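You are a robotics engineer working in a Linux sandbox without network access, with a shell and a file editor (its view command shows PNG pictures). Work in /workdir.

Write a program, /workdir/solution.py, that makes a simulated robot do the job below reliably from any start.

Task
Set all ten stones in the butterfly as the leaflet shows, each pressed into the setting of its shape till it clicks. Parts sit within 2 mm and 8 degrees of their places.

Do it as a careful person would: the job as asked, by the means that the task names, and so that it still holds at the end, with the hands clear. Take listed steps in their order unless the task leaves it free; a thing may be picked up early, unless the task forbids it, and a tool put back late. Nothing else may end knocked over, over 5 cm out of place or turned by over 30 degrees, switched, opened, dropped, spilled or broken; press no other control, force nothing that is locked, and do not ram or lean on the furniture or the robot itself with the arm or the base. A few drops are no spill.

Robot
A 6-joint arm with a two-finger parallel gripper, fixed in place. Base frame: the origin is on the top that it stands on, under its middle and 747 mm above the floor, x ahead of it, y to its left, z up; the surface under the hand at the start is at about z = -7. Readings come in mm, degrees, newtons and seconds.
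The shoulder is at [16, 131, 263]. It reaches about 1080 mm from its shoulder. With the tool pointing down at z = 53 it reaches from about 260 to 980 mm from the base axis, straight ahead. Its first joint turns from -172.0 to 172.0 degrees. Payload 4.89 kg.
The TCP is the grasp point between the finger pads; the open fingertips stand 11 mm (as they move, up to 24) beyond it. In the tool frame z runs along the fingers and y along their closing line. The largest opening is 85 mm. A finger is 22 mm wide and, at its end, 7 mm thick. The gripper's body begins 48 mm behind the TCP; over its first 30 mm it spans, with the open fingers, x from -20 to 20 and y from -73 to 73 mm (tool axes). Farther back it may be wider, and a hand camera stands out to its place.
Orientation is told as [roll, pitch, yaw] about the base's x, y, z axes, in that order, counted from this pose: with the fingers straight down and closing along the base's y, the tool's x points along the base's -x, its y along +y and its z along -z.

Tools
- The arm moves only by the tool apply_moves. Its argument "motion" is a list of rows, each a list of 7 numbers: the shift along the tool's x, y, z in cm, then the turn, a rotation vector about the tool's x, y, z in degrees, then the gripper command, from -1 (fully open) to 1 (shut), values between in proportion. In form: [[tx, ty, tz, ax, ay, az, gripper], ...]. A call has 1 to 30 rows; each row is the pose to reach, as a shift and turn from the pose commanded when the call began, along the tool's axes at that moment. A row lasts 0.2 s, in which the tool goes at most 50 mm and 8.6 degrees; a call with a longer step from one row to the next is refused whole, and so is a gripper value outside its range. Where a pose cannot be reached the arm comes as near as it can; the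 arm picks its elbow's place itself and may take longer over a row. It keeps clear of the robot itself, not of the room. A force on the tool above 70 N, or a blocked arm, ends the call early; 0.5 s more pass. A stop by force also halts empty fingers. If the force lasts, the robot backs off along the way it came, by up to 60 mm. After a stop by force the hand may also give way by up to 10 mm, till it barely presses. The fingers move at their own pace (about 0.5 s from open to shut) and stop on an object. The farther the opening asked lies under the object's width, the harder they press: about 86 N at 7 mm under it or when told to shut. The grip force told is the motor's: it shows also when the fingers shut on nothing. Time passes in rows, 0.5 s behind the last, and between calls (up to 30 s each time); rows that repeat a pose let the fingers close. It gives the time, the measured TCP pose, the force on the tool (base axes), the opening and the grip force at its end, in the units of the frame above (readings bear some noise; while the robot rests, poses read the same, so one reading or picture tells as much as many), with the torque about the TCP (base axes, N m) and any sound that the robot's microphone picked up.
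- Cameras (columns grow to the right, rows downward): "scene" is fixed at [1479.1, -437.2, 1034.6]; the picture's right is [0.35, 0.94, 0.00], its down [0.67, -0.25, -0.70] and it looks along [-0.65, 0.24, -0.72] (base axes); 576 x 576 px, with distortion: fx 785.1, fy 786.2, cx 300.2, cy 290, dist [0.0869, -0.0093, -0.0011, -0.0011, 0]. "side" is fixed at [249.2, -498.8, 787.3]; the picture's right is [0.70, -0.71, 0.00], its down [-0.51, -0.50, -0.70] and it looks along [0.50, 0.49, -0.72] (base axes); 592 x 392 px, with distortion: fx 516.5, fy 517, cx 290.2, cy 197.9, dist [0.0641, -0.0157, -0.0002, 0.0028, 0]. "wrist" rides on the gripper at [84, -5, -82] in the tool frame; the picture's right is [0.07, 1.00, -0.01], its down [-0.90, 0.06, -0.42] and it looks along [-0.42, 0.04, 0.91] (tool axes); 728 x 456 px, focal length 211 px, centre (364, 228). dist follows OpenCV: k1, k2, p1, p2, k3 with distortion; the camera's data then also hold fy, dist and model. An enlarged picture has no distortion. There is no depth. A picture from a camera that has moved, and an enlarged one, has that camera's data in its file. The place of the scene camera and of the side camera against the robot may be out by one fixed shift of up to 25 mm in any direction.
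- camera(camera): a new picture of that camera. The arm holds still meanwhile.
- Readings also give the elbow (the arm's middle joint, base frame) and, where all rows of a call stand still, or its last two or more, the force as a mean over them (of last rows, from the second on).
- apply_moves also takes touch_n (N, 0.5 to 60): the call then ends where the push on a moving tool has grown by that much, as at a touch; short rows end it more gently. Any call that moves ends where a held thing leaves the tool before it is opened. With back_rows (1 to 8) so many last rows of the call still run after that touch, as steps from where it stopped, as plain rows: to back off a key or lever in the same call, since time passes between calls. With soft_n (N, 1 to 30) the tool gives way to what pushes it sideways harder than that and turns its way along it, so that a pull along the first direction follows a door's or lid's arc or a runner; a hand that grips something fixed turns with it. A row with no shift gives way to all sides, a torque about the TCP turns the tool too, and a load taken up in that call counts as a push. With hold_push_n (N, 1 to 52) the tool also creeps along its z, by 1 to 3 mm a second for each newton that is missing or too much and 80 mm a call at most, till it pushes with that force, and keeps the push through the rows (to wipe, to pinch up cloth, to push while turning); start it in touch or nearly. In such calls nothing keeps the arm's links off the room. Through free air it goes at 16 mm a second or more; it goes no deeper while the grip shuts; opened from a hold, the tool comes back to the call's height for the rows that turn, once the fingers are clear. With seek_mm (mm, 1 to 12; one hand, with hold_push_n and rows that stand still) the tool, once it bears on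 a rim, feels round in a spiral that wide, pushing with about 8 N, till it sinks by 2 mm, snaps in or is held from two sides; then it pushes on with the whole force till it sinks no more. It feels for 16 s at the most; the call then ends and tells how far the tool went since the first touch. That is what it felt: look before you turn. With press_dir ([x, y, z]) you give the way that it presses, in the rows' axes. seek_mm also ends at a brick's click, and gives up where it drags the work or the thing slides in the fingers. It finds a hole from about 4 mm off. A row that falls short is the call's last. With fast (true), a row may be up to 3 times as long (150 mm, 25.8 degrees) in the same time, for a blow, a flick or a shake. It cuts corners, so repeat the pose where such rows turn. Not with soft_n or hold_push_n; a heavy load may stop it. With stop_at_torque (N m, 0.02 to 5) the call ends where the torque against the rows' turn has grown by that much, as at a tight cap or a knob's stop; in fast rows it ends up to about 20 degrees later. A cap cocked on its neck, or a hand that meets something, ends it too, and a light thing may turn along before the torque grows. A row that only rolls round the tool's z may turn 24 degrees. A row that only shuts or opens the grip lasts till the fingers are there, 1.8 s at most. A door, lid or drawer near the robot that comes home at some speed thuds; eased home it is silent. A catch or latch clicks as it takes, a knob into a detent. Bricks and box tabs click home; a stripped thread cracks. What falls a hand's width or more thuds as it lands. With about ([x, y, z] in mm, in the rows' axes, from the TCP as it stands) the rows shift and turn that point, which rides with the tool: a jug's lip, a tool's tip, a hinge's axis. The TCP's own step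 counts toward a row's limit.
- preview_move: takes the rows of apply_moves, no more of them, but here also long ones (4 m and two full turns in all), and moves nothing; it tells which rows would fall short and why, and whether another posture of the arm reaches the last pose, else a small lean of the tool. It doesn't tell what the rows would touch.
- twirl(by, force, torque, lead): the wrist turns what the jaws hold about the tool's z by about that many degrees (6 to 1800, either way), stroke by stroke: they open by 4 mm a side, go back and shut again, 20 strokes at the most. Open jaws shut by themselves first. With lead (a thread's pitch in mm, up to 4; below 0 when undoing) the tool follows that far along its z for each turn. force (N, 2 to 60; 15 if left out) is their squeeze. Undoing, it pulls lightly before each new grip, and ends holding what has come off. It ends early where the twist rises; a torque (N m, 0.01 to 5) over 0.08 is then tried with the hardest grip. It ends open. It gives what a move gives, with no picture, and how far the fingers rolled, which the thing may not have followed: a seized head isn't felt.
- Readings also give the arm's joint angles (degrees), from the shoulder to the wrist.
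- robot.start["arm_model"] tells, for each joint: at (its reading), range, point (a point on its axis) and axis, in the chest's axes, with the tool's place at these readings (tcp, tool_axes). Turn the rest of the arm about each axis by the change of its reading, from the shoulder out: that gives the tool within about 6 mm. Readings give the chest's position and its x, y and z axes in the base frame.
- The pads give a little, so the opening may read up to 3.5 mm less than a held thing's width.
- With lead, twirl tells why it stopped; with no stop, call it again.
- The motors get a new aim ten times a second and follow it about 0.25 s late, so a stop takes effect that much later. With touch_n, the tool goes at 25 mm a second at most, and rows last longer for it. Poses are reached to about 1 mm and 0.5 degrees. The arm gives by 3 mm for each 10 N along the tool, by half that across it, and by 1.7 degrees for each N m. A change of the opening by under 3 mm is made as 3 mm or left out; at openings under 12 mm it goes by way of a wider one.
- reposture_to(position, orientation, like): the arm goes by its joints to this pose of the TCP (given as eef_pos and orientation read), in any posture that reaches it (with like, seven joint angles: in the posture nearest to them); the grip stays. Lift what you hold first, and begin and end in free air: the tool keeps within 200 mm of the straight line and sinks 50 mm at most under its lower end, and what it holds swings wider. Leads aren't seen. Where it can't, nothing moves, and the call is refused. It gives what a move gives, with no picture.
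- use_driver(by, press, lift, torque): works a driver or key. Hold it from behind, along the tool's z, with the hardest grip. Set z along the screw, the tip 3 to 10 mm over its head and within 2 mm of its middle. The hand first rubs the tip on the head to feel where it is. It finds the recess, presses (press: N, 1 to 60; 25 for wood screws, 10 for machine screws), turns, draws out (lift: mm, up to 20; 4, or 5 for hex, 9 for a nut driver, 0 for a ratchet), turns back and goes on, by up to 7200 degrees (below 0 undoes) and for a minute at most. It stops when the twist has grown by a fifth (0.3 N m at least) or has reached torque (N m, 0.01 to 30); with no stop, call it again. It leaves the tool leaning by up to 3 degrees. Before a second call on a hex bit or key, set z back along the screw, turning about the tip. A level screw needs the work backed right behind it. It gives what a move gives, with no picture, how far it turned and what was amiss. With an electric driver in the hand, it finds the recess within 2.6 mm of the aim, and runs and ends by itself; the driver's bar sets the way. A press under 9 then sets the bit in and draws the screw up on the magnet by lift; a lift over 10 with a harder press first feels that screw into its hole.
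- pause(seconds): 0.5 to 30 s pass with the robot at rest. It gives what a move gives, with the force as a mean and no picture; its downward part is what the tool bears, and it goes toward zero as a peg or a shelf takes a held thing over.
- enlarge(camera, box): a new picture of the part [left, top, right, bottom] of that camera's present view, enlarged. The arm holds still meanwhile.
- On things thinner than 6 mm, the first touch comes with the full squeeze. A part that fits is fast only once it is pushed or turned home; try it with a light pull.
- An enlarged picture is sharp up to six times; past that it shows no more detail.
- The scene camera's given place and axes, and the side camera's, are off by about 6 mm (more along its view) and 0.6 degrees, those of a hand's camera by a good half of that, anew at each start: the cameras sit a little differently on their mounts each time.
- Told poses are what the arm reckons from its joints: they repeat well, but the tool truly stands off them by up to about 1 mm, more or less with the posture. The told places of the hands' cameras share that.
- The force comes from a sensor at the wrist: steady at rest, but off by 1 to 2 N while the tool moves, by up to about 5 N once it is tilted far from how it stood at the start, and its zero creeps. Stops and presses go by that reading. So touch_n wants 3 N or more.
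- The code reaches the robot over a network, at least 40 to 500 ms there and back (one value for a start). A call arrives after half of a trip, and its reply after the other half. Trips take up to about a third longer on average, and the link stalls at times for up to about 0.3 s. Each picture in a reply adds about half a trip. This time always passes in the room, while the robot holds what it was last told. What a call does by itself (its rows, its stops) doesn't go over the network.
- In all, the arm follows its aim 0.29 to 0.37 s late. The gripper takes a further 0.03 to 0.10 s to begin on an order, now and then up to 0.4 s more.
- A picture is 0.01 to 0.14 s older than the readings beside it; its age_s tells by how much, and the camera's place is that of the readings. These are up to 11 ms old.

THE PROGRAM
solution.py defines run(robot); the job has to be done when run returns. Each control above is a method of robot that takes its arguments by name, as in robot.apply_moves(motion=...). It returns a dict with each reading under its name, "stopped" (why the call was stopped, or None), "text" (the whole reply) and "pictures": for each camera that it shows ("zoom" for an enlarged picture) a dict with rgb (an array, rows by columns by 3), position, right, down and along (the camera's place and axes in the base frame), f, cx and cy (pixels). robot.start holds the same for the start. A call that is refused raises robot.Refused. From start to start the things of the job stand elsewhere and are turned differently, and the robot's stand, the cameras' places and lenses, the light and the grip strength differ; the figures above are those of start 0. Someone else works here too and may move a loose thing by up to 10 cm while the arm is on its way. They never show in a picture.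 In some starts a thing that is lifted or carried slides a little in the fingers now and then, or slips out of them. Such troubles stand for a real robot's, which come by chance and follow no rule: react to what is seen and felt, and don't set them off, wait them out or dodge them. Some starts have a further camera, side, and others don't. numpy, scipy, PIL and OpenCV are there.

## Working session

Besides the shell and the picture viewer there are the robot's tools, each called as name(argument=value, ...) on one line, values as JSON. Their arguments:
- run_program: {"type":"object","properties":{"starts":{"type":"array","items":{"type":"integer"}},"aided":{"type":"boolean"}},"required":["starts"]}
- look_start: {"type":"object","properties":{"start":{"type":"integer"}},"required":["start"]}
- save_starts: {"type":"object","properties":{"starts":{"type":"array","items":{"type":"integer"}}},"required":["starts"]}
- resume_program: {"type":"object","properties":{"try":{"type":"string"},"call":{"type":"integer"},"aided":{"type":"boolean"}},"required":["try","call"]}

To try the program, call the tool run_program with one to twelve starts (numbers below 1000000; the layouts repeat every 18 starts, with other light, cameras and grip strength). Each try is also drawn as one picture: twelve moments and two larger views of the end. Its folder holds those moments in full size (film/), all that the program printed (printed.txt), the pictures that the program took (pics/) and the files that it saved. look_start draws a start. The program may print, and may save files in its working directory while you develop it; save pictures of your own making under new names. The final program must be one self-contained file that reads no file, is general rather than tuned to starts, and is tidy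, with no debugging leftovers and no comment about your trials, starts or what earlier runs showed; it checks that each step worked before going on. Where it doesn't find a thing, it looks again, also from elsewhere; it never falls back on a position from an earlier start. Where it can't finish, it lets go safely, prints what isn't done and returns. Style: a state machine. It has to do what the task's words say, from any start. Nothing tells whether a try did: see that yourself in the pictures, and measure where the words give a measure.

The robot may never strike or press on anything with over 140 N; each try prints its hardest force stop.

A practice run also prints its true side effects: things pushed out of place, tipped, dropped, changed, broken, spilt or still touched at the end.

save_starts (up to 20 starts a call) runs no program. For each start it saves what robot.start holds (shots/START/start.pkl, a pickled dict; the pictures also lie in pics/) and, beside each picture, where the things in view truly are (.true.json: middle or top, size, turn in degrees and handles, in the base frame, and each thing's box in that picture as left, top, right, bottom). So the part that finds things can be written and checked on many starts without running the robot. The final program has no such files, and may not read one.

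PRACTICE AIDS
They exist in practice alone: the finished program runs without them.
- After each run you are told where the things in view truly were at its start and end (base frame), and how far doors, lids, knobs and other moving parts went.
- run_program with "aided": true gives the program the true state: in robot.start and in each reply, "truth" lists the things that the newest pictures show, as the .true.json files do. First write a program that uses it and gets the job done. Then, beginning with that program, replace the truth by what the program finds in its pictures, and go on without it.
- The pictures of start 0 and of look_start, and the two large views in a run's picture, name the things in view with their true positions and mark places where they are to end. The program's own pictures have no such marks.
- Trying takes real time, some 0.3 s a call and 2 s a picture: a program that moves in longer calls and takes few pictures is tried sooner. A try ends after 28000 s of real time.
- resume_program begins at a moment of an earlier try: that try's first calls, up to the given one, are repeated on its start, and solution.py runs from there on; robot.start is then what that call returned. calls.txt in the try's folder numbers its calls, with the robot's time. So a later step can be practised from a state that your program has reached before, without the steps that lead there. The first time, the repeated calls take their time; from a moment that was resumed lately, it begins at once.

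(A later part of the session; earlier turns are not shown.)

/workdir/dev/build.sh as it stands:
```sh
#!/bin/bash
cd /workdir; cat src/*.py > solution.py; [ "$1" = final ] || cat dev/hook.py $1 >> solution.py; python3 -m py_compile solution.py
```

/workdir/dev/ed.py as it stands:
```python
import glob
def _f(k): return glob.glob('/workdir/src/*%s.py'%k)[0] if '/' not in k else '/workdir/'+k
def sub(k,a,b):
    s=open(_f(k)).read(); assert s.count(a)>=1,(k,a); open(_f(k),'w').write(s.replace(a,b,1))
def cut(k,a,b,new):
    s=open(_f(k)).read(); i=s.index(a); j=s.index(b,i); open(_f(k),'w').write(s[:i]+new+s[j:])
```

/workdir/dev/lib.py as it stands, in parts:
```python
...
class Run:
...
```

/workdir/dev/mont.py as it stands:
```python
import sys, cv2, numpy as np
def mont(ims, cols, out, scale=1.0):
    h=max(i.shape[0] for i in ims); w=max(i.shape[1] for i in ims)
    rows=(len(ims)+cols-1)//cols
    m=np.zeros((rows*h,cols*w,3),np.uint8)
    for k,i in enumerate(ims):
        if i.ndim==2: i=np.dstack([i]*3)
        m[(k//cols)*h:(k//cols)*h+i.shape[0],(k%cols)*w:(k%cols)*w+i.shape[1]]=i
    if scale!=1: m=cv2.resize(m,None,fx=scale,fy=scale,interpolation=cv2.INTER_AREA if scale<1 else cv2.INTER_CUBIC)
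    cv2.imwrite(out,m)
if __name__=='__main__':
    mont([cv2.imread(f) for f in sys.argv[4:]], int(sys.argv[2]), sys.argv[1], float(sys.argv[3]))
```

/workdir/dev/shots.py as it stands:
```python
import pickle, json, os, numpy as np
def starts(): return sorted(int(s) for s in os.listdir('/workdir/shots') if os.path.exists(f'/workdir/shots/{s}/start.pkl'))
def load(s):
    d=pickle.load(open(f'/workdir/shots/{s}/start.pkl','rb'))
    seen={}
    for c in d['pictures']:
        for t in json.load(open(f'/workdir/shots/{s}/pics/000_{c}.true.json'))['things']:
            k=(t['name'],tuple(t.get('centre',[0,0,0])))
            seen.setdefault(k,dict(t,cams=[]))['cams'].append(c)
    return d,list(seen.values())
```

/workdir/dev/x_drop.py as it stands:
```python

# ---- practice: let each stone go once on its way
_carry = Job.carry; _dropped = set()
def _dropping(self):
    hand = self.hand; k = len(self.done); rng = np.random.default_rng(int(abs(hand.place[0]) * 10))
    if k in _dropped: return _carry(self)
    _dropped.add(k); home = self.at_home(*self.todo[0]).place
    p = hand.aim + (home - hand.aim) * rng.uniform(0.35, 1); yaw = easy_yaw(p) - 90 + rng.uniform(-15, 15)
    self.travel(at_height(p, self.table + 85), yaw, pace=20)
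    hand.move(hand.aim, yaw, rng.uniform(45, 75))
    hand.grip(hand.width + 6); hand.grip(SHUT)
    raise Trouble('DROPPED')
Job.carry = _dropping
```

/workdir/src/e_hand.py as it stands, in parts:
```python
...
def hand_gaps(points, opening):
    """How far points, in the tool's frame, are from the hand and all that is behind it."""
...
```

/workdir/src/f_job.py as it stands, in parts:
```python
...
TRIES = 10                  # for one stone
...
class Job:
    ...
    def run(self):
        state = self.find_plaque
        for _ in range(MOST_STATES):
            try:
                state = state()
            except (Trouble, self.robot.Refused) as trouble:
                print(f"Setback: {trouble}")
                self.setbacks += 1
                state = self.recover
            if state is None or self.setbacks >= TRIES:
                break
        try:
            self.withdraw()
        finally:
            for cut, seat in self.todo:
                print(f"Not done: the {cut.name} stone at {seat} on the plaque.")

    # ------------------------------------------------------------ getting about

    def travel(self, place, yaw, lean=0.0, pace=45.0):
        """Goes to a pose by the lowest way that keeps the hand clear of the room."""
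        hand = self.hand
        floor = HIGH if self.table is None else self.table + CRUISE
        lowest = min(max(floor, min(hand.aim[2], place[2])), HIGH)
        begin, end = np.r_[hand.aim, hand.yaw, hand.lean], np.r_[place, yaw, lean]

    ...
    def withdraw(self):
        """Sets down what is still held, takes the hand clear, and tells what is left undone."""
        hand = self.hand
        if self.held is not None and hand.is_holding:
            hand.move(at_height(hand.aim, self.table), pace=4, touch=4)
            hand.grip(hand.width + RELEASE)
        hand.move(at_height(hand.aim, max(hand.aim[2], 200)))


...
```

run_program(starts=[209,210,211,212,213,214,215,216,217,218,219,220], aided=false)

```text
start 209: the program ran to its end; ended at 912 s after 610 calls; force stops 0; side effects: none; picture: runs/036_start209/film.png
truly, at the start (base frame, mm): butterfly plaque middle [714.0, -6.0, 7.0], turned -3.0 degrees; long stone middle [898.0, -29.0, 4.0], turned -94.0 degrees; hexagon stone middle [748.0, -139.0, 4.0], turned -83.0 degrees; oval stone middle [548.0, -99.0, 4.0], turned -114.0 degrees; oval stone middle [816.0, -149.0, 4.0], turned 8.0 degrees; drop stone middle [693.0, -175.0, 4.0], turned -48.0 degrees; drop stone middle [781.0, 115.0, 4.0], turned 176.0 degrees; round stone middle [913.0, -168.0, 4.0], turned -82.0 degrees; round stone middle [895.0, 24.0, 4.0], turned -78.0 degrees; square stone middle [663.0, -135.0, 4.0], turned -4.0 degrees; square stone middle [496.0, -136.0, 4.0], turned 16.0 degrees; pen pot middle [408.0, 305.0, 46.0], turned -71.0 degrees; candle middle [362.0, 202.0, 44.0], turned -14.0 degrees; candle middle [293.0, 220.0, 44.0], turned -14.0 degrees; fish figure middle [372.0,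 135.0, 29.0], turned -14.0 degrees; star figure middle [312.0, 150.0, 34.0], turned -14.0 degrees
truly, at the end (base frame, mm): butterfly plaque middle [713.0, -6.0, 7.0], turned -3.0 degrees; long stone middle [713.0, -14.0, 19.0], turned 177.0 degrees; hexagon stone middle [715.0, 24.0, 19.0], turned -63.0 degrees; oval stone middle [753.0, 9.0, 19.0], turned 177.0 degrees; oval stone middle [676.0, 14.0, 19.0], turned -3.0 degrees; drop stone middle [680.0, -31.0, 19.0], turned -4.0 degrees; drop stone middle [744.0, -34.0, 19.0], turned -3.0 degrees; round stone middle [785.0, 34.0, 19.0], turned -93.0 degrees; round stone middle [647.0, 42.0, 19.0], turned -74.0 degrees; square stone middle [649.0, -52.0, 19.0], turned -3.0 degrees; square stone middle [772.0, -59.0, 19.0], turned 86.0 degrees; leaflet middle [711.0, 271.0, 123.0], turned 4.0 degrees; lab beaker middle [447.0, 31.0, 44.0], turned -5.0 degrees; resin bottle middle [382.0, -82.0, 47.0], turned 152.0 degrees; toadstool figure middle [356.0, 70.0, 32.0], turned -14.0 degrees; fish figure middle [372.0, 135.0, 29.0], turned -14.0 degrees
Setback: stopped in row 12: the held thing left the tool; the commanded pose is now the measured one

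start 210: the program ran to its end; ended at 607 s after 491 calls; force stops 0; side effects: none; picture: runs/036_start210/film.png
truly, at the start (base frame, mm): butterfly plaque middle [619.0, 82.0, 8.0], turned 16.0 degrees; long stone middle [810.0, 187.0, 5.0], turned 1.0 degrees; hexagon stone middle [747.0, -19.0, 5.0], turned 103.0 degrees; oval stone middle [451.0, 164.0, 5.0], turned -172.0 degrees; oval stone middle [459.0, -7.0, 5.0], turned 85.0 degrees; drop stone middle [476.0, -109.0, 5.0], turned 2.0 degrees; drop stone middle [816.0, 31.0, 5.0], turned -78.0 degrees; round stone middle [565.0, -103.0, 5.0], turned -86.0 degrees; round stone middle [388.0, 176.0, 5.0], turned 22.0 degrees; square stone middle [423.0, 111.0, 5.0], turned 122.0 degrees; square stone middle [874.0, 30.0, 5.0], turned 126.0 degrees; fish figure middle [326.0, 143.0, 29.0], turned 6.0 degrees; toadstool figure middle [332.0, 80.0, 31.0], turned 6.0 degrees; candle middle [294.0, 199.0, 43.0], turned 6.0 degrees; star figure middle [267.0, 137.0, 34.0], turned 6.0 degrees; clover figure middle [273.0, 74.0, 32.0], turned 6.0 degrees
truly, at the end (base frame, mm): butterfly plaque middle [617.0, 83.0, 8.0], turned 15.0 degrees; long stone middle [619.0, 76.0, 21.0], turned 16.0 degrees; hexagon stone middle [609.0, 113.0, 21.0], turned 137.0 degrees; oval stone middle [650.0, 111.0, 21.0], turned -164.0 degrees; oval stone middle [574.0, 90.0, 21.0], turned 15.0 degrees; drop stone middle [656.0, 66.0, 21.0], turned 16.0 degrees; drop stone middle [593.0, 48.0, 21.0], turned 16.0 degrees; round stone middle [673.0, 145.0, 21.0], turned -96.0 degrees; round stone middle [538.0, 108.0, 21.0], turned 149.0 degrees; square stone middle [570.0, 18.0, 21.0], turned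 15.0 degrees; square stone middle [691.0, 51.0, 21.0], turned -164.0 degrees; leaflet middle [600.0, 385.0, 134.0], turned 0.0 degrees; toadstool figure middle [332.0, 80.0, 31.0], turned 6.0 degrees; fish figure middle [326.0, 143.0, 29.0], turned 6.0 degrees; clover figure middle [273.0, 74.0, 32.0], turned 6.0 degrees; candle middle [294.0, 199.0, 43.0], turned 6.0 degrees
Setback: the oval stone is not where it was

start 211: the program ran to its end; ended at 727 s after 458 calls; force stops 0; side effects: none; picture: runs/036_start211/film.png
truly, at the start (base frame, mm): butterfly plaque middle [698.0, -17.0, 3.0], turned 61.0 degrees; long stone middle [645.0, 144.0, 0.0], turned -135.0 degrees; hexagon stone middle [521.0, -129.0, 0.0], turned 81.0 degrees; oval stone middle [855.0, -58.0, 0.0], turned -82.0 degrees; oval stone middle [549.0, -27.0, 0.0], turned -97.0 degrees; drop stone middle [498.0, 84.0, 0.0], turned 74.0 degrees; drop stone middle [905.0, 169.0, 0.0], turned 169.0 degrees; round stone middle [478.0, -106.0, 0.0], turned -144.0 degrees; round stone middle [896.0, -97.0, 0.0], turned -3.0 degrees; square stone middle [868.0, 24.0, 0.0], turned -144.0 degrees; square stone middle [410.0, 132.0, 0.0], turned -7.0 degrees; lab beaker middle [310.0, -63.0, 40.0], turned 116.0 degrees; candle cup middle [281.0, 45.0, 16.0], turned 2.0 degrees
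truly, at the end (base frame, mm): butterfly plaque middle [697.0, -16.0, 3.0], turned 61.0 degrees; long stone middle [704.0, -20.0, 15.0], turned -119.0 degrees; hexagon stone middle [670.0, -1.0, 15.0], turned 122.0 degrees; oval stone middle [700.0, 28.0, 15.0], turned 61.0 degrees; oval stone middle [662.0, -43.0, 15.0], turned -118.0 degrees; drop stone middle [705.0, -59.0, 15.0], turned 61.0 degrees; drop stone middle [737.0, 0.0, 15.0], turned 61.0 degrees; round stone middle [623.0, -57.0, 15.0], turned -168.0 degrees; round stone middle [691.0, 68.0, 15.0], turned -6.0 degrees; square stone middle [712.0, -97.0, 15.0], turned 151.0 degrees; square stone middle [773.0, 15.0, 15.0], turned -29.0 degrees; leaflet middle [671.0, 363.0, 125.0], turned -1.0 degrees; toadstool figure middle [344.0, 115.0, 28.0], turned 2.0 degrees

start 212: the program ran to its end; ended at 810 s after 598 calls; force stops 0; side effects: none; picture: runs/036_start212/film.png
truly, at the start (base frame, mm): butterfly plaque middle [630.0, 127.0, 6.0], turned 11.0 degrees; long stone middle [641.0, -64.0, 2.0], turned 136.0 degrees; hexagon stone middle [700.0, -59.0, 2.0], turned -12.0 degrees; oval stone middle [871.0, 131.0, 2.0], turned -151.0 degrees; oval stone middle [434.0, -82.0, 2.0], turned -50.0 degrees; drop stone middle [470.0, 183.0, 2.0], turned -23.0 degrees; drop stone middle [780.0, 46.0, 2.0], turned 154.0 degrees; round stone middle [371.0, 158.0, 2.0], turned -84.0 degrees; round stone middle [478.0, -86.0, 2.0], turned 87.0 degrees; square stone middle [528.0, -50.0, 2.0], turned 146.0 degrees; square stone middle [415.0, 212.0, 2.0], turned 18.0 degrees; resin bottle middle [285.0, -48.0, 45.0], turned -8.0 degrees; toadstool figure middle [294.0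, 160.0, 29.0], turned -2.0 degrees
truly, at the end (base frame, mm): butterfly plaque middle [630.0, 127.0, 6.0], turned 11.0 degrees; long stone middle [632.0, 119.0, 19.0], turned -169.0 degrees; hexagon stone middle [623.0, 160.0, 19.0], turned 11.0 degrees; oval stone middle [668.0, 155.0, 19.0], turned -168.0 degrees; oval stone middle [583.0, 138.0, 19.0], turned -169.0 degrees; drop stone middle [671.0, 105.0, 19.0], turned 11.0 degrees; drop stone middle [600.0, 91.0, 19.0], turned 11.0 degrees; round stone middle [544.0, 161.0, 19.0], turned 77.0 degrees; round stone middle [696.0, 191.0, 19.0], turned 76.0 degrees; square stone middle [708.0, 87.0, 19.0], turned -169.0 degrees; square stone middle [573.0, 60.0, 19.0], turned -78.0 degrees; leaflet middle [677.0, 376.0, 121.0], turned 6.0 degrees; toadstool figure middle [294.0, 160.0, 29.0], turned -2.0 degrees; fish figure middle [296.0, 225.0, 26.0], turned -2.0 degrees; resin bottle middle [285.0, -48.0, 45.0], turned -8.0 degrees

start 213: the program ran to its end; ended at 725 s after 526 calls; force stops 0; side effects: none; picture: runs/036_start213/film.png
truly, at the start (base frame, mm): butterfly plaque middle [584.0, 105.0, 2.0], turned -7.0 degrees; long stone middle [830.0, 118.0, -1.0], turned 143.0 degrees; hexagon stone middle [801.0, -19.0, -1.0], turned 178.0 degrees; oval stone middle [395.0, 170.0, -1.0], turned -4.0 degrees; oval stone middle [342.0, -63.0, -1.0], turned -80.0 degrees; drop stone middle [426.0, 106.0, -1.0], turned 180.0 degrees; drop stone middle [664.0, -100.0, -1.0], turned -26.0 degrees; round stone middle [905.0, 222.0, -1.0], turned 88.0 degrees; round stone middle [675.0, -27.0, -1.0], turned -164.0 degrees; square stone middle [551.0, -16.0, -1.0],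 turned 69.0 degrees; square stone middle [507.0, -104.0, -1.0], turned -74.0 degrees; resin bottle middle [304.0, -176.0, 42.0], turned 109.0 degrees
truly, at the end (base frame, mm): butterfly plaque middle [584.0, 105.0, 2.0], turned -7.0 degrees; long stone middle [583.0, 97.0, 15.0], turned 173.0 degrees; hexagon stone middle [587.0, 136.0, 15.0], turned 174.0 degrees; oval stone middle [546.0, 128.0, 15.0], turned -7.0 degrees; oval stone middle [626.0, 119.0, 15.0], turned -7.0 degrees; drop stone middle [614.0, 74.0, 15.0], turned -7.0 degrees; drop stone middle [547.0, 82.0, 15.0], turned -7.0 degrees; round stone middle [661.0, 142.0, 15.0], turned 83.0 degrees; round stone middle [518.0, 159.0, 15.0], turned -157.0 degrees; square stone middle [514.0, 62.0, 15.0], turned 83.0 degrees; square stone middle [641.0, 46.0, 15.0], turned -7.0 degrees; leaflet middle [589.0, 394.0, 134.0], turned 5.0 degrees; toadstool figure middle [310.0, 161.0, 25.0], turned 8.0 degrees; fish figure middle [301.0, 223.0, 22.0], turned 8.0 degrees; candle cup middle [261.0, 92.0, 14.0], turned 8.0 degrees; clover figure middle [252.0, 153.0, 25.0], turned 8.0 degrees

start 214: the program ran to its end; ended at 1114 s after 759 calls; force stops 0; side effects: none; picture: runs/036_start214/film.png
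truly, at the start (base frame, mm): butterfly plaque middle [531.0, -88.0, 8.0], turned -106.0 degrees; long stone middle [837.0, 33.0, 5.0], turned 69.0 degrees; hexagon stone middle [898.0, -51.0, 5.0], turned 52.0 degrees; oval stone middle [474.0, 86.0, 5.0], turned 162.0 degrees; oval stone middle [399.0, 49.0, 5.0], turned -86.0 degrees; drop stone middle [940.0, 35.0, 5.0], turned -105.0 degrees; drop stone middle [391.0, -206.0, 5.0], turned 34.0 degrees; round stone middle [431.0, 65.0, 5.0], turned -28.0 degrees; round stone middle [796.0, -67.0, 5.0], turned -66.0 degrees; square stone middle [746.0, -45.0, 5.0], turned -106.0 degrees; square stone middle [645.0, 76.0, 5.0], turned -34.0 degrees; candle middle [316.0, 196.0, 47.0], turned -6.0 degrees; fish figure middle [337.0, 126.0, 31.0], turned -6.0 degrees; candle middle [241.0, 204.0, 47.0], turned -6.0 degrees; star figure middle [271.0, 134.0, 37.0], turned -6.0 degrees; toadstool figure middle [329.0, 56.0, 35.0], turned -6.0 degrees
truly, at the end (base frame, mm): butterfly plaque middle [529.0, -87.0, 8.0], turned -106.0 degrees; long stone middle [522.0, -85.0, 21.0], turned -106.0 degrees; hexagon stone middle [561.0, -96.0, 21.0], turned 75.0 degrees; oval stone middle [536.0, -132.0, 21.0], turned 74.0 degrees; oval stone middle [559.0, -52.0, 21.0], turned -106.0 degrees; drop stone middle [493.0, -112.0, 21.0], turned -106.0 degrees; drop stone middle [512.0, -46.0, 21.0], turned -106.0 degrees; round stone middle [596.0, -29.0, 21.0], turned -38.0 degrees; round stone middle [555.0, -171.0, 21.0], turned -62.0 degrees; square stone middle [497.0, -9.0, 21.0], turned -106.0 degrees; square stone middle [461.0, -136.0, 21.0], turned 74.0 degrees; resin bottle middle [293.0, -100.0, 48.0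], turned -153.0 degrees; toadstool figure middle [329.0, 56.0, 35.0], turned -6.0 degrees; candle cup middle [255.0, -7.0, 22.0], turned -6.0 degrees; fish figure middle [337.0, 126.0, 31.0], turned -6.0 degrees; clover figure middle [263.0, 63.0, 35.0], turned -6.0 degrees
Setback: stopped in row 17: the held thing left the tool; the commanded pose is now the measured one
Setback: stopped in row 7: the held thing left the tool; the commanded pose is now the measured one

start 215: the program ran to its end; ended at 598 s after 477 calls; force stops 0; side effects: none; picture: runs/036_start215/film.png
truly, at the start (base frame, mm): butterfly plaque middle [660.0, 35.0, 5.0], turned 6.0 degrees; long stone middle [909.0, 100.0, 1.0], turned -20.0 degrees; hexagon stone middle [811.0, 63.0, 1.0], turned -2.0 degrees; oval stone middle [437.0, -103.0, 1.0], turned -143.0 degrees; oval stone middle [632.0, -146.0, 1.0], turned -4.0 degrees; drop stone middle [862.0, 57.0, 1.0], turned 110.0 degrees; drop stone middle [889.0, -21.0, 1.0], turned 52.0 degrees; round stone middle [524.0, -151.0, 1.0], turned 59.0 degrees; round stone middle [431.0, 17.0, 1.0], turned 171.0 degrees; square stone middle [954.0, -88.0, 1.0], turned -94.0 degrees; square stone middle [707.0, -79.0, 1.0], turned -42.0 degrees; fish figure middle [355.0, 125.0, 27.0], turned -10.0 degrees; candle middle [338.0, 195.0, 43.0], turned -10.0 degrees; leaflet middle [613.0, 307.0, 125.0], turned 10.0 degrees; toadstool figure middle [344.0, 55.0, 30.0], turned -10.0 degrees; star figure middle [290.0, 136.0, 33.0], turned -10.0 degrees
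truly, at the end (base frame, mm): butterfly plaque middle [660.0, 35.0, 5.0], turned 6.0 degrees; long stone middle [661.0, 27.0, 18.0], turned 6.0 degrees; hexagon stone middle [656.0, 69.0, 18.0], turned 6.0 degrees; oval stone middle [615.0, 51.0, 18.0], turned -174.0 degrees; oval stone middle [701.0, 59.0, 18.0], turned 6.0 degrees; drop stone middle [627.0, 2.0, 18.0], turned 5.0 degrees; drop stone middle [698.0, 10.0, 18.0], turned 6.0 degrees; round stone middle [578.0, 77.0, 18.0], turned 94.0 degrees; round stone middle [731.0, 92.0, 18.0], turned -178.0 degrees; square stone middle [733.0, -12.0, 18.0], turned -85.0 degrees; square stone middle [597.0, -26.0, 18.0], turned -84.0 degrees; leaflet middle [613.0, 307.0, 125.0], turned 10.0 degrees; toadstool figure middle [344.0, 55.0, 30.0], turned -10.0 degrees; fish figure middle [355.0, 125.0, 27.0], turned -10.0 degrees; candle middle [338.0, 195.0, 43.0], turned -10.0 degrees; clover figure middle [278.0, 67.0, 31.0], turned -10.0 degrees
Setback: the hexagon stone is not where it was

start 216: the program ran to its end; ended at 822 s after 516 calls; force stops 0; side effects: none; picture: runs/036_start216/film.png
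truly, at the start (base frame, mm): butterfly plaque middle [727.0, -19.0, 3.0], turned -177.0 degrees; long stone middle [801.0, 130.0, 0.0], turned -180.0 degrees; hexagon stone middle [515.0, -77.0, 0.0], turned 95.0 degrees; oval stone middle [944.0, -178.0, 0.0], turned -170.0 degrees; oval stone middle [564.0, -4.0, 0.0], turned -10.0 degrees; drop stone middle [811.0, -174.0, 0.0], turned 134.0 degrees; drop stone middle [500.0, 110.0, 0.0], turned 4.0 degrees; round stone middle [441.0, -11.0, 0.0], turned -83.0 degrees; round stone middle [706.0, -203.0, 0.0], turned 107.0 degrees; square stone middle [896.0, -18.0, 0.0], turned 149.0 degrees; square stone middle [903.0, -158.0, 0.0], turned -48.0 degrees; leaflet middle [615.0, 265.0, 119.0], turned 2.0 degrees; toadstool figure middle [359.0, 76.0, 29.0], turned 2.0 degrees; fish figure middle [356.0, 146.0, 26.0], turned 2.0 degrees; candle middle [325.0, 211.0, 42.0], turned 2.0 degrees; star figure middle [291.0, 144.0, 32.0], turned 2.0 degrees
truly, at the end (base frame, mm): butterfly plaque middle [725.0, -19.0, 3.0], turned -177.0 degrees; long stone middle [725.0, -11.0, 16.0], turned -178.0 degrees; hexagon stone middle [727.0, -51.0, 16.0], turned 63.0 degrees; oval stone middle [685.0, -40.0, 16.0], turned -177.0 degrees; oval stone middle [767.0, -36.0, 16.0], turned 2.0 degrees; drop stone middle [690.0, 8.0, 16.0], turned -178.0 degrees; drop stone middle [758.0, 11.0, 16.0], turned -177.0 degrees; round stone middle [654.0, -70.0, 16.0], turned -155.0 degrees; round stone middle [801.0, -63.0, 16.0], turned 115.0 degrees; square stone middle [788.0, 37.0, 16.0], turned -177.0 degrees; square stone middle [657.0, 31.0, 16.0], turned 2.0 degrees; leaflet middle [615.0, 265.0, 119.0], turned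 2.0 degrees; toadstool figure middle [359.0, 76.0, 29.0], turned 2.0 degrees; fish figure middle [356.0, 146.0, 26.0], turned 2.0 degrees; lab beaker middle [333.0, -116.0, 41.0], turned 89.0 degrees; clover figure middle [294.0, 74.0, 30.0], turned 2.0 degrees
Setback: the drop stone is not where it was

start 217: the program ran to its end; ended at 754 s after 553 calls; force stops 0; side effects: none; picture: runs/036_start217/film.png
truly, at the start (base frame, mm): butterfly plaque middle [642.0, 64.0, 6.0], turned 10.0 degrees; long stone middle [766.0, -106.0, 3.0], turned -24.0 degrees; hexagon stone middle [542.0, -134.0, 3.0], turned -12.0 degrees; oval stone middle [817.0, 20.0, 3.0], turned -65.0 degrees; oval stone middle [498.0, -101.0, 3.0], turned -71.0 degrees; drop stone middle [716.0, -60.0, 3.0], turned 121.0 degrees; drop stone middle [460.0, 97.0, 3.0], turned -5.0 degrees; round stone middle [388.0, -25.0, 3.0], turned 83.0 degrees; round stone middle [508.0, -186.0, 3.0], turned -91.0 degrees; square stone middle [693.0, -120.0, 3.0], turned -117.0 degrees; square stone middle [798.0, 253.0, 3.0], turned 140.0 degrees; leaflet middle [549.0, 321.0, 124.0], turned -4.0 degrees; toadstool figure middle [349.0, 120.0, 28.0], turned 45.0 degrees; candle cup middle [351.0, 34.0, 17.0], turned 45.0 degrees; clover figure middle [307.0, 79.0, 29.0], turned 45.0 degrees; fish figure middle [305.0, 164.0, 25.0], turned 45.0 degrees
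truly, at the end (base frame, mm): butterfly plaque middle [641.0, 64.0, 6.0], turned 10.0 degrees; long stone middle [642.0, 56.0, 19.0], turned 10.0 degrees; hexagon stone middle [635.0, 96.0, 19.0], turned 9.0 degrees; oval stone middle [597.0, 76.0, 19.0], turned -170.0 degrees; oval stone middle [678.0, 90.0, 19.0], turned 10.0 degrees; drop stone middle [612.0, 30.0, 19.0], turned 9.0 degrees; drop stone middle [680.0, 42.0, 19.0], turned 9.0 degrees; round stone middle [561.0, 98.0, 19.0], turned -53.0 degrees; round stone middle [705.0, 123.0, 19.0], turned -169.0 degrees; square stone middle [586.0, 1.0, 19.0], turned -170.0 degrees; square stone middle [714.0, 24.0, 19.0], turned 100.0 degrees; leaflet middle [549.0, 321.0, 124.0], turned -4.0 degrees; toadstool figure middle [349.0, 120.0, 28.0], turned 45.0 degrees; candle cup middle [351.0, 34.0, 17.0], turned 45.0 degrees; lab beaker middle [377.0, -139.0, 43.0], turned -97.0 degrees; clover figure middle [307.0, 79.0, 29.0], turned 45.0 degrees

start 218: the program ran to its end; ended at 878 s after 553 calls; force stops 0; side effects: none; picture: runs/036_start218/film.png
truly, at the start (base frame, mm): butterfly plaque middle [658.0, 191.0, 7.0], turned 28.0 degrees; long stone middle [473.0, 7.0, 4.0], turned -30.0 degrees; hexagon stone middle [920.0, 160.0, 4.0], turned 142.0 degrees; oval stone middle [831.0, 266.0, 4.0], turned -37.0 degrees; oval stone middle [584.0, 35.0, 4.0], turned -117.0 degrees; drop stone middle [841.0, 206.0, 4.0], turned -80.0 degrees; drop stone middle [882.0, 3.0, 4.0], turned -59.0 degrees; round stone middle [619.0, -16.0, 4.0], turned -127.0 degrees; round stone middle [545.0, 15.0, 4.0], turned 174.0 degrees; square stone middle [694.0, 30.0, 4.0],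 turned -18.0 degrees; square stone middle [811.0, -11.0, 4.0], turned -156.0 degrees; toadstool figure middle [402.0, 266.0, 30.0], turned 50.0 degrees; fish figure middle [354.0, 305.0, 27.0], turned 50.0 degrees; clover figure middle [364.0, 221.0, 31.0], turned 50.0 degrees; candle cup middle [412.0, 181.0, 19.0], turned 50.0 degrees; star figure middle [317.0, 260.0, 32.0], turned 50.0 degrees
truly, at the end (base frame, mm): butterfly plaque middle [659.0, 191.0, 7.0], turned 28.0 degrees; long stone middle [663.0, 184.0, 20.0], turned 28.0 degrees; hexagon stone middle [645.0, 218.0, 20.0], turned 148.0 degrees; oval stone middle [686.0, 226.0, 20.0], turned 29.0 degrees; oval stone middle [616.0, 189.0, 20.0], turned -153.0 degrees; drop stone middle [643.0, 152.0, 20.0], turned 28.0 degrees; drop stone middle [701.0, 183.0, 20.0], turned 28.0 degrees; round stone middle [701.0, 264.0, 20.0], turned -137.0 degrees; round stone middle [576.0, 198.0, 20.0], turned -154.0 degrees; square stone middle [627.0, 117.0, 20.0], turned -62.0 degrees; square stone middle [738.0, 176.0, 20.0], turned -152.0 degrees; leaflet middle [753.0, 443.0, 139.0], turned 8.0 degrees; candle cup middle [412.0, 181.0, 19.0], turned 50.0 degrees; toadstool figure middle [402.0, 266.0, 30.0], turned 50.0 degrees; clover figure middle [364.0, 221.0, 31.0], turned 50.0 degrees; candle cup middle [375.0, 136.0, 19.0], turned 50.0 degrees

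start 219: the program ran to its end; ended at 678 s after 404 calls; force stops 0; side effects: none; picture: runs/036_start219/film.png
truly, at the start (base frame, mm): butterfly plaque middle [-17.0, 646.0, 1.0], turned -1.0 degrees; long stone middle [148.0, 457.0, -2.0], turned 36.0 degrees; hexagon stone middle [73.0, 779.0, -2.0], turned -124.0 degrees; oval stone middle [14.0, 766.0, -2.0], turned 46.0 degrees; oval stone middle [83.0, 418.0, -2.0], turned 170.0 degrees; drop stone middle [8.0, 910.0, -2.0], turned -54.0 degrees; drop stone middle [28.0, 435.0, -2.0], turned -154.0 degrees; round stone middle [82.0, 864.0, -2.0], turned 15.0 degrees; round stone middle [15.0, 516.0, -2.0], turned -137.0 degrees; square stone middle [122.0, 741.0, -2.0], turned 22.0 degrees; square stone middle [-18.0, 873.0, -2.0], turned 86.0 degrees; candle middle [-196.0, 350.0, 36.0], turned 86.0 degrees; candle middle [-201.0, 281.0, 36.0], turned 86.0 degrees; fish figure middle [-133.0, 372.0, 22.0], turned 86.0 degrees; star figure middle [-137.0, 311.0, 27.0], turned 86.0 degrees; number two middle [-141.0, 251.0, 29.0], turned 86.0 degrees
truly, at the end (base frame, mm): butterfly plaque middle [-16.0, 646.0, 1.0], turned -2.0 degrees; long stone middle [-16.0, 638.0, 13.0], turned -1.0 degrees; hexagon stone middle [-15.0, 676.0, 13.0], turned -121.0 degrees; oval stone middle [-55.0, 665.0, 13.0], turned -2.0 degrees; oval stone middle [23.0, 663.0, 13.0], turned 179.0 degrees; drop stone middle [15.0, 618.0, 13.0], turned -2.0 degrees; drop stone middle [-49.0, 620.0, 13.0], turned -1.0 degrees; round stone middle [54.0, 689.0, 13.0], turned 46.0 degrees; round stone middle [-85.0, 692.0, 13.0], turned -136.0 degrees; square stone middle [-79.0, 598.0, 14.0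], turned 88.0 degrees; square stone middle [44.0, 595.0, 13.0], turned 89.0 degrees; toadstool figure middle [-68.0, 368.0, 25.0], turned 86.0 degrees; leaflet middle [-237.0, 779.0, 121.0], turned 87.0 degrees; fish figure middle [-133.0, 372.0, 22.0], turned 86.0 degrees; clover figure middle [-72.0, 307.0, 26.0], turned 86.0 degrees; candle cup middle [-7.0, 302.0, 13.0], turned 86.0 degrees

start 220: the program ran to its end; ended at 708 s after 523 calls; force stops 0; side effects: none; picture: runs/036_start220/film.png
truly, at the start (base frame, mm): butterfly plaque middle [666.0, 141.0, 1.0], turned -12.0 degrees; long stone middle [414.0, -35.0, -2.0], turned 141.0 degrees; hexagon stone middle [924.0, -49.0, -2.0], turned -162.0 degrees; oval stone middle [846.0, 186.0, -2.0], turned -147.0 degrees; oval stone middle [732.0, -79.0, -2.0], turned -88.0 degrees; drop stone middle [678.0, -66.0, -2.0], turned -150.0 degrees; drop stone middle [616.0, 7.0, -2.0], turned -30.0 degrees; round stone middle [420.0, 312.0, -2.0], turned -168.0 degrees; round stone middle [491.0, 215.0, -2.0], turned -10.0 degrees; square stone middle [522.0, -5.0, -2.0], turned 45.0 degrees; square stone middle [875.0, 87.0, -2.0], turned 5.0 degrees; lab beaker middle [422.0, 96.0, 38.0], turned 70.0 degrees; candle cup middle [254.0, 48.0, 14.0], turned -1.0 degrees; toadstool figure middle [320.0, 116.0, 26.0], turned -1.0 degrees
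truly, at the end (base frame, mm): butterfly plaque middle [666.0, 141.0, 1.0], turned -12.0 degrees; long stone middle [664.0, 132.0, 15.0], turned 168.0 degrees; hexagon stone middle [673.0, 174.0, 15.0], turned -132.0 degrees; oval stone middle [627.0, 170.0, 15.0], turned -12.0 degrees; oval stone middle [714.0, 151.0, 15.0], turned 168.0 degrees; drop stone middle [696.0, 104.0, 15.0], turned -12.0 degrees; drop stone middle [624.0, 119.0, 15.0], turned -12.0 degrees; round stone middle [754.0, 174.0, 15.0], turned 169.0 degrees; round stone middle [600.0, 207.0, 15.0], turned 1.0 degrees; square stone middle [586.0, 101.0, 15.0], turned 78.0 degrees; square stone middle [723.0, 72.0, 15.0], turned -12.0 degrees; leaflet middle [701.0, 387.0, 128.0], turned -10.0 degrees; lab beaker middle [422.0, 96.0, 38.0], turned 70.0 degrees
truly, parts that move: light switch rocker turns from -7 (shut) to 7 (open) degrees: 7 at the start, 7 to 7 on the way, 7 at the end
```

```bash
cd /workdir && python3 dev/rep.py 036 | cut -c1-200
```

```text
036_start209 END real=911 {'calibrate': 1, 'survey': 2, 'press': 10, 'press_top': 8, 'study': 3} snap@ 52 42 52 52 32 42 22 32 22 22 seeks 0 minclear 13
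    #420   !! carry Trouble('stopped in row 12: the held thing left the tool; the commanded pose is now the measured on
036_start210 END real=655 {'calibrate': 1, 'survey': 2, 'press': 10, 'study': 2} snap@ 13 13 5 13 13 5 13 5 5 5 seeks 0 minclear 19
    #163   !! grasp Trouble('the oval stone is not where it was')
036_start211 END real=723 {'calibrate': 1, 'survey': 1, 'press': 10, 'study': 3, 'put_down': 1} snap@ 5 13 13 5 13 22 5 13 13 13 seeks 0 minclear 4
036_start212 END real=875 {'calibrate': 1, 'survey': 1, 'press': 10, 'press_top': 10, 'put_down': 1, 'study': 3} snap@ 52 52 52 42 52 42 42 52 52 52 seeks 0 minclear 0
036_start213 END real=776 {'calibrate': 1, 'survey': 1, 'press': 10, 'press_top': 9, 'study': 2} snap@ 52 32 52 52 52 42 32 32 13 42 seeks 0 minclear 9
036_start214 END real=1086 {'calibrate': 1, 'survey': 3, 'study': 5, 'put_down': 2, 'press': 10, 'press_top': 7} snap@ 42 52 52 42 52 13 22 42 22 42 seeks 0 minclear 6
    #117   !! carry Trouble('stopped in row 17: the held thing left the tool; the commanded pose is now the measured on
    #537   !! carry Trouble('stopped in row 7: the held thing left the tool; the commanded pose is now the measured one
036_start215 END real=623 {'calibrate': 1, 'survey': 2, 'press': 10} snap@ 13 13 22 13 22 22 13 22 13 13 seeks 0 minclear 13
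    #133   !! grasp Trouble('the hexagon stone is not where it was')
036_start216 END real=828 {'calibrate': 1, 'survey': 2, 'press': 10, 'study': 4} snap@ 5 5 5 5 5 5 5 5 5 5 seeks 0 minclear 14
    #241   !! grasp Trouble('the drop stone is not where it was')
036_start217 END real=808 {'calibrate': 1, 'survey': 1, 'press': 10, 'put_down': 2, 'study': 3} snap@ 13 13 5 22 13 22 13 13 13 13 seeks 0 minclear 0
036_start218 END real=895 {'calibrate': 1, 'survey': 1, 'study': 3, 'press': 10, 'press_top': 10} snap@ 52 52 42 52 52 42 52 42 42 52 seeks 0 minclear 21
036_start219 END real=634 {'calibrate': 1, 'survey': 1, 'press': 10, 'study': 1} snap@ 5 5 5 5 5 5 13 13 5 13 seeks 0 minclear 13
036_start220 END real=731 {'calibrate': 1, 'survey': 1, 'press': 10, 'press_top': 6, 'study': 1} snap@ 22 32 32 42 42 22 22 22 32 22 seeks 0 minclear 13
```

```bash
cd /workdir && cat > /tmp/t3.py <<'EOF'
exec(open('/workdir/dev/lib.py').read())
for name in ('036_start212','036_start217','036_start211'):
    R=Run(name); room=R.d['room']
    for n,(r,f) in R.looks.items():
        g=hand_gaps((room-r[3])@r[4],r[5])
        if g.min()<5: print(name,n,r[2],np.round(r[3]),'gap %.1f'%g.min(),'n<10:',(g<10).sum(),np.round(room[g.argmin()]-[0,0,R.table]))
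EOF
python3 /tmp/t3.py | cut -c1-130 | head; cat > /tmp/e8.py <<'EOF'
exec(open('/workdir/dev/ed.py').read())
cut('job',"            except (Trouble, self.robot.Refused) as trouble:","    # ------------------------------------------------------------ getting about","""            except (Trouble, ValueError, self.robot.Refused) as trouble:
                print(f"Setback: {trouble}")
                self.setbacks += 1
                state = self.recover
            if state is None or self.setbacks >= TRIES:
                break
        for cut, seat in self.todo:
            print(f"Not done: the {cut.name} stone at {seat} on the plaque.")
        self.withdraw()

""")
sub('job','"""Sets down what is still held, takes the hand clear, and tells what is left undone."""','"""Sets down what is still held, and takes the hand clear."""')
EOF
python3 /tmp/e8.py; dev/build.sh dev/x_drop.py
```

```text
036_start212 384 grasp [468. 178.  24.] gap 3.0 n<10: 2 [492. 161.  15.]
036_start217 150 grasp [ 763. -113.   44.] gap -0.6 n<10: 1 [ 769. -105.   27.]
036_start217 153 grasp [ 763. -114.   26.] gap -0.2 n<10: 1 [ 769. -105.   27.]
036_start217 158 grasp [ 763. -113.   35.] gap -0.6 n<10: 1 [ 769. -105.   27.]
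036_start211 166 grasp [548. -27.  21.] gap 3.4 n<10: 1 [581. -30.  10.]
```

run_program(starts=[111,113,117,118], aided=true)

```text
start 111: the program ran to its end; ended at 3461 s after 2057 calls; force stops 0; side effects: none; picture: runs/037_start111/film.png
truly, at the start (base frame, mm): butterfly plaque middle [-17.0, 646.0, 1.0], turned -1.0 degrees; long stone middle [148.0, 457.0, -2.0], turned 36.0 degrees; hexagon stone middle [73.0, 779.0, -2.0], turned -124.0 degrees; oval stone middle [14.0, 766.0, -2.0], turned 46.0 degrees; oval stone middle [83.0, 418.0, -2.0], turned 170.0 degrees; drop stone middle [8.0, 910.0, -2.0], turned -54.0 degrees; drop stone middle [28.0, 435.0, -2.0], turned -154.0 degrees; round stone middle [82.0, 864.0, -2.0], turned 15.0 degrees; round stone middle [15.0, 516.0, -2.0], turned -137.0 degrees; square stone middle [122.0, 741.0, -2.0], turned 22.0 degrees; square stone middle [-18.0, 873.0, -2.0], turned 86.0 degrees; candle middle [-196.0, 350.0, 36.0], turned 86.0 degrees; candle middle [-201.0, 281.0, 36.0], turned 86.0 degrees; star figure middle [-137.0, 311.0, 27.0], turned 86.0 degrees; fish figure middle [-133.0, 372.0, 22.0], turned 86.0 degrees; number two middle [-141.0, 251.0, 29.0], turned 86.0 degrees
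truly, at the end (base frame, mm): butterfly plaque middle [32.0, 626.0, 1.0], turned -2.0 degrees; long stone middle [31.0, 619.0, 13.0], turned -2.0 degrees; hexagon stone middle [33.0, 657.0, 13.0], turned 179.0 degrees; oval stone middle [-7.0, 646.0, 13.0], turned -2.0 degrees; oval stone middle [71.0, 643.0, 13.0], turned -2.0 degrees; drop stone middle [63.0, 599.0, 13.0], turned -1.0 degrees; drop stone middle [-2.0, 601.0, 13.0], turned -2.0 degrees; round stone middle [-36.0, 673.0, 13.0], turned -1.0 degrees; round stone middle [102.0, 669.0, 13.0], turned 89.0 degrees; square stone middle [-32.0, 579.0, 13.0], turned 178.0 degrees; square stone middle [92.0, 575.0, 13.0], turned 178.0 degrees; toadstool figure middle [-68.0, 368.0, 25.0], turned 86.0 degrees; fish figure middle [-133.0, 372.0, 22.0], turned 86.0 degrees; candle cup middle [-7.0, 302.0, 13.0], turned 86.0 degrees; clover figure middle [-72.0, 307.0, 26.0], turned 86.0 degrees; leaflet middle [-237.0, 779.0, 121.0], turned 87.0 degrees
Setback: the plaque is not where it was
Setback: DROPPED
Setback: DROPPED
Setback: DROPPED
Setback: DROPPED
Setback: DROPPED
Setback: DROPPED
Setback: the drop stone is not where it was
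Setback: the drop stone is not where it was
Setback: the round stone is not where it was
Setback: DROPPED
Setback: DROPPED
Setback: DROPPED
Setback: DROPPED

start 113: the program ran to its end; ended at 2152 s after 1605 calls; force stops 0; side effects: none; picture: runs/037_start113/film.png
truly, at the start (base frame, mm): butterfly plaque middle [689.0, -28.0, 9.0], turned 167.0 degrees; long stone middle [608.0, -208.0, 5.0], turned -163.0 degrees; hexagon stone middle [474.0, -76.0, 5.0], turned 8.0 degrees; oval stone middle [845.0, -239.0, 5.0], turned 143.0 degrees; oval stone middle [576.0, 80.0, 5.0], turned 88.0 degrees; drop stone middle [513.0, -88.0, 5.0], turned -24.0 degrees; drop stone middle [718.0, -219.0, 5.0], turned 28.0 degrees; round stone middle [537.0, -121.0, 5.0], turned -100.0 degrees; round stone middle [451.0, 113.0, 5.0], turned -75.0 degrees; square stone middle [478.0, -141.0, 5.0], turned -52.0 degrees; square stone middle [954.0, 148.0, 5.0], turned 132.0 degrees; leaflet middle [660.0, 259.0, 127.0], turned 4.0 degrees; candle middle [345.0, 180.0, 42.0], turned 17.0 degrees; fish figure middle [386.0, 131.0, 28.0], turned 17.0 degrees; candle middle [282.0, 161.0, 42.0], turned 17.0 degrees; star figure middle [331.0, 115.0, 33.0], turned 17.0 degrees
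truly, at the end (base frame, mm): butterfly plaque middle [690.0, -27.0, 9.0], turned 167.0 degrees; long stone middle [691.0, -20.0, 21.0], turned 167.0 degrees; hexagon stone middle [682.0, -58.0, 21.0], turned 107.0 degrees; oval stone middle [646.0, -37.0, 21.0], turned -13.0 degrees; oval stone middle [725.0, -55.0, 21.0], turned 167.0 degrees; drop stone middle [663.0, 7.0, 21.0], turned 167.0 degrees; drop stone middle [729.0, -8.0, 21.0], turned 167.0 degrees; round stone middle [749.0, -89.0, 21.0], turned -148.0 degrees; round stone middle [609.0, -56.0, 21.0], turned -39.0 degrees; square stone middle [764.0, 8.0, 21.0], turned 167.0 degrees; square stone middle [639.0, 37.0, 21.0], turned 77.0 degrees; leaflet middle [660.0, 259.0, 127.0], turned 4.0 degrees; toadstool figure middle [404.0, 72.0, 31.0], turned 17.0 degrees; lab beaker middle [940.0, -80.0, 46.0], turned 47.0 degrees; fish figure middle [386.0, 131.0, 28.0], turned 17.0 degrees; candle cup middle [367.0, -4.0, 20.0], turned 17.0 degrees
truly, parts that move: light switch rocker turns from -7 (shut) to 7 (open) degrees: 7 at the start, 7 to 7 on the way, 7 at the end
Setback: DROPPED
Setback: DROPPED
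Setback: DROPPED
Setback: DROPPED
Setback: DROPPED
Setback: DROPPED
Setback: DROPPED
Setback: DROPPED
Setback: DROPPED
Setback: DROPPED

start 117: the program ran to its end; ended at 2051 s after 1540 calls; force stops 0; side effects: none; picture: runs/037_start117/film.png
truly, at the start (base frame, mm): butterfly plaque middle [632.0, 137.0, 11.0], turned 10.0 degrees; long stone middle [887.0, 69.0, 7.0], turned 65.0 degrees; hexagon stone middle [816.0, -39.0, 7.0], turned -81.0 degrees; oval stone middle [699.0, -57.0, 7.0], turned -172.0 degrees; oval stone middle [905.0, 251.0, 7.0], turned -125.0 degrees; drop stone middle [456.0, -80.0, 7.0], turned 127.0 degrees; drop stone middle [637.0, -27.0, 7.0], turned 40.0 degrees; round stone middle [383.0, -112.0, 7.0], turned 157.0 degrees; round stone middle [789.0, -7.0, 7.0], turned -99.0 degrees; square stone middle [494.0, 89.0, 7.0], turned 18.0 degrees; square stone middle [380.0, 56.0, 7.0], turned 61.0 degrees; resin bottle middle [391.0, 187.0, 50.0], turned -16.0 degrees; toadstool figure middle [293.0, 161.0, 35.0], turned 2.0 degrees; fish figure middle [290.0, 228.0, 32.0], turned 2.0 degrees; candle middle [261.0, 290.0, 47.0], turned 2.0 degrees; clover figure middle [230.0, 159.0, 36.0], turned 2.0 degrees
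truly, at the end (base frame, mm): butterfly plaque middle [632.0, 137.0, 11.0], turned 10.0 degrees; long stone middle [633.0, 129.0, 25.0], turned 10.0 degrees; hexagon stone middle [626.0, 171.0, 25.0], turned -50.0 degrees; oval stone middle [585.0, 150.0, 25.0], turned -171.0 degrees; oval stone middle [671.0, 164.0, 25.0], turned 10.0 degrees; drop stone middle [609.0, 133.0, 25.0], turned -87.0 degrees; drop stone middle [601.0, 102.0, 25.0], turned 9.0 degrees; round stone middle [383.0, -112.0, 7.0], turned 157.0 degrees; round stone middle [789.0, -7.0, 7.0], turned -99.0 degrees; square stone middle [494.0, 89.0, 7.0], turned 18.0 degrees; square stone middle [380.0, 56.0, 7.0], turned 61.0 degrees; resin bottle middle [391.0, 187.0, 50.0], turned -16.0 degrees; leaflet middle [693.0, 404.0, 127.0], turned 8.0 degrees; toadstool figure middle [293.0, 161.0, 35.0], turned 2.0 degrees; fish figure middle [290.0, 228.0, 32.0], turned 2.0 degrees; candle cup middle [232.0, 91.0, 23.0], turned 2.0 degrees
Setback: DROPPED
Setback: DROPPED
Setback: DROPPED
Setback: DROPPED
Setback: DROPPED
Setback: the drop stone is not where it was
Setback: DROPPED
Setback: the drop stone is not where it was
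Setback: the drop stone is not where it was
Setback: the drop stone is not where it was
Setback: the drop stone is not where it was
Setback: the drop stone is not where it was
Setback: the drop stone is not where it was
Setback: the drop stone is not where it was
Setback: the drop stone is not where it was
Not done: the drop stone at (34, -28) on the plaque.
Not done: the round stone at (-73, 47) on the plaque.
Not done: the round stone at (73, 47) on the plaque.
Not done: the square stone at (-65, -52) on the plaque.
Not done: the square stone at (65, -52) on the plaque.

start 118: the program ran to its end; ended at 2613 s after 1699 calls; force stops 0; side effects: none; picture: runs/037_start118/film.png
truly, at the start (base frame, mm): butterfly plaque middle [606.0, 108.0, 8.0], turned -20.0 degrees; long stone middle [808.0, -96.0, 4.0], turned -28.0 degrees; hexagon stone middle [798.0, -25.0, 4.0], turned 76.0 degrees; oval stone middle [343.0, -95.0, 4.0], turned -40.0 degrees; oval stone middle [818.0, -153.0, 4.0], turned -8.0 degrees; drop stone middle [705.0, -51.0, 4.0], turned -44.0 degrees; drop stone middle [454.0, -183.0, 4.0], turned 149.0 degrees; round stone middle [513.0, -118.0, 4.0], turned 173.0 degrees; round stone middle [410.0, -42.0, 4.0], turned 2.0 degrees; square stone middle [372.0, 47.0, 4.0], turned -166.0 degrees; square stone middle [905.0, 29.0, 4.0], turned -93.0 degrees; leaflet middle [687.0, 340.0, 122.0], turned -9.0 degrees; pen pot middle [326.0, 348.0, 46.0], turned 32.0 degrees; resin bottle middle [385.0, 236.0, 47.0], turned 74.0 degrees; candle middle [272.0, 180.0, 41.0], turned 1.0 degrees; fish figure middle [299.0, 120.0, 27.0], turned 1.0 degrees
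truly, at the end (base frame, mm): butterfly plaque middle [605.0, 108.0, 8.0], turned -20.0 degrees; long stone middle [602.0, 100.0, 22.0], turned -21.0 degrees; hexagon stone middle [617.0, 141.0, 22.0], turned 99.0 degrees; oval stone middle [571.0, 143.0, 22.0], turned -20.0 degrees; oval stone middle [653.0, 112.0, 22.0], turned 160.0 degrees; drop stone middle [560.0, 93.0, 22.0], turned -21.0 degrees; drop stone middle [628.0, 68.0, 22.0], turned -20.0 degrees; round stone middle [696.0, 128.0, 22.0], turned 140.0 degrees; round stone middle [549.0, 183.0, 22.0], turned -178.0 degrees; square stone middle [520.0, 80.0, 22.0], turned -110.0 degrees; square stone middle [651.0, 32.0, 22.0], turned 70.0 degrees; leaflet middle [687.0, 340.0, 122.0], turned -9.0 degrees; resin bottle middle [385.0, 236.0, 47.0], turned 74.0 degrees; toadstool figure middle [301.0, 56.0, 30.0], turned 1.0 degrees; fish figure middle [299.0, 120.0, 27.0], turned 1.0 degrees; candle middle [272.0, 180.0, 41.0], turned 1.0 degrees
truly, parts that move: light switch rocker turns from -7 (shut) to 7 (open) degrees: 7 at the start, 7 to 7 on the way, 7 at the end
Setback: DROPPED
Setback: DROPPED
Setback: DROPPED
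Setback: DROPPED
Setback: the drop stone is not where it was
Setback: DROPPED
Setback: DROPPED
Setback: DROPPED
Setback: DROPPED
Setback: DROPPED
Setback: DROPPED
```

```bash
cd /workdir && python3 dev/rep.py 037 | cut -c1-200
```

```text
037_start111 END real=3082 {'calibrate': 2, 'survey': 14, 'study': 23, 'put_down': 12, 'press': 10} snap@ 13 13 13 5 13 13 5 5 5 5 seeks 0 minclear 6
    #39   !! feel_height Trouble('the plaque is not where it was')
    #1111   !! locate Trouble('the drop stone is not where it was')
    #1178   !! locate Trouble('the drop stone is not where it was')
    #1341   !! grasp Trouble('the round stone is not where it was')
037_start113 END real=2106 {'calibrate': 1, 'survey': 11, 'study': 16, 'put_down': 7, 'press': 10} snap@ 22 22 9 13 13 22 13 13 13 13 seeks 0 minclear 6
037_start117 END real=1939 {'calibrate': 1, 'survey': 15, 'put_down': 5, 'study': 10, 'press': 5} snap@ 5 13 13 13 13 seeks 0 minclear 3
    #916   !! grasp Trouble('the drop stone is not where it was')
    #1067   !! locate Trouble('the drop stone is not where it was')
    #1134   !! locate Trouble('the drop stone is not where it was')
    #1201   !! locate Trouble('the drop stone is not where it was')
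    #1268   !! locate Trouble('the drop stone is not where it was')
    #1335   !! locate Trouble('the drop stone is not where it was')
    #1402   !! locate Trouble('the drop stone is not where it was')
    #1469   !! locate Trouble('the drop stone is not where it was')
    #1536   !! locate Trouble('the drop stone is not where it was')
037_start118 END real=2448 {'calibrate': 1, 'survey': 12, 'press': 10, 'study': 16, 'put_down': 7} snap@ 13 13 9 13 13 22 13 22 22 13 seeks 0 minclear -2
    #759   !! grasp Trouble('the drop stone is not where it was')
```

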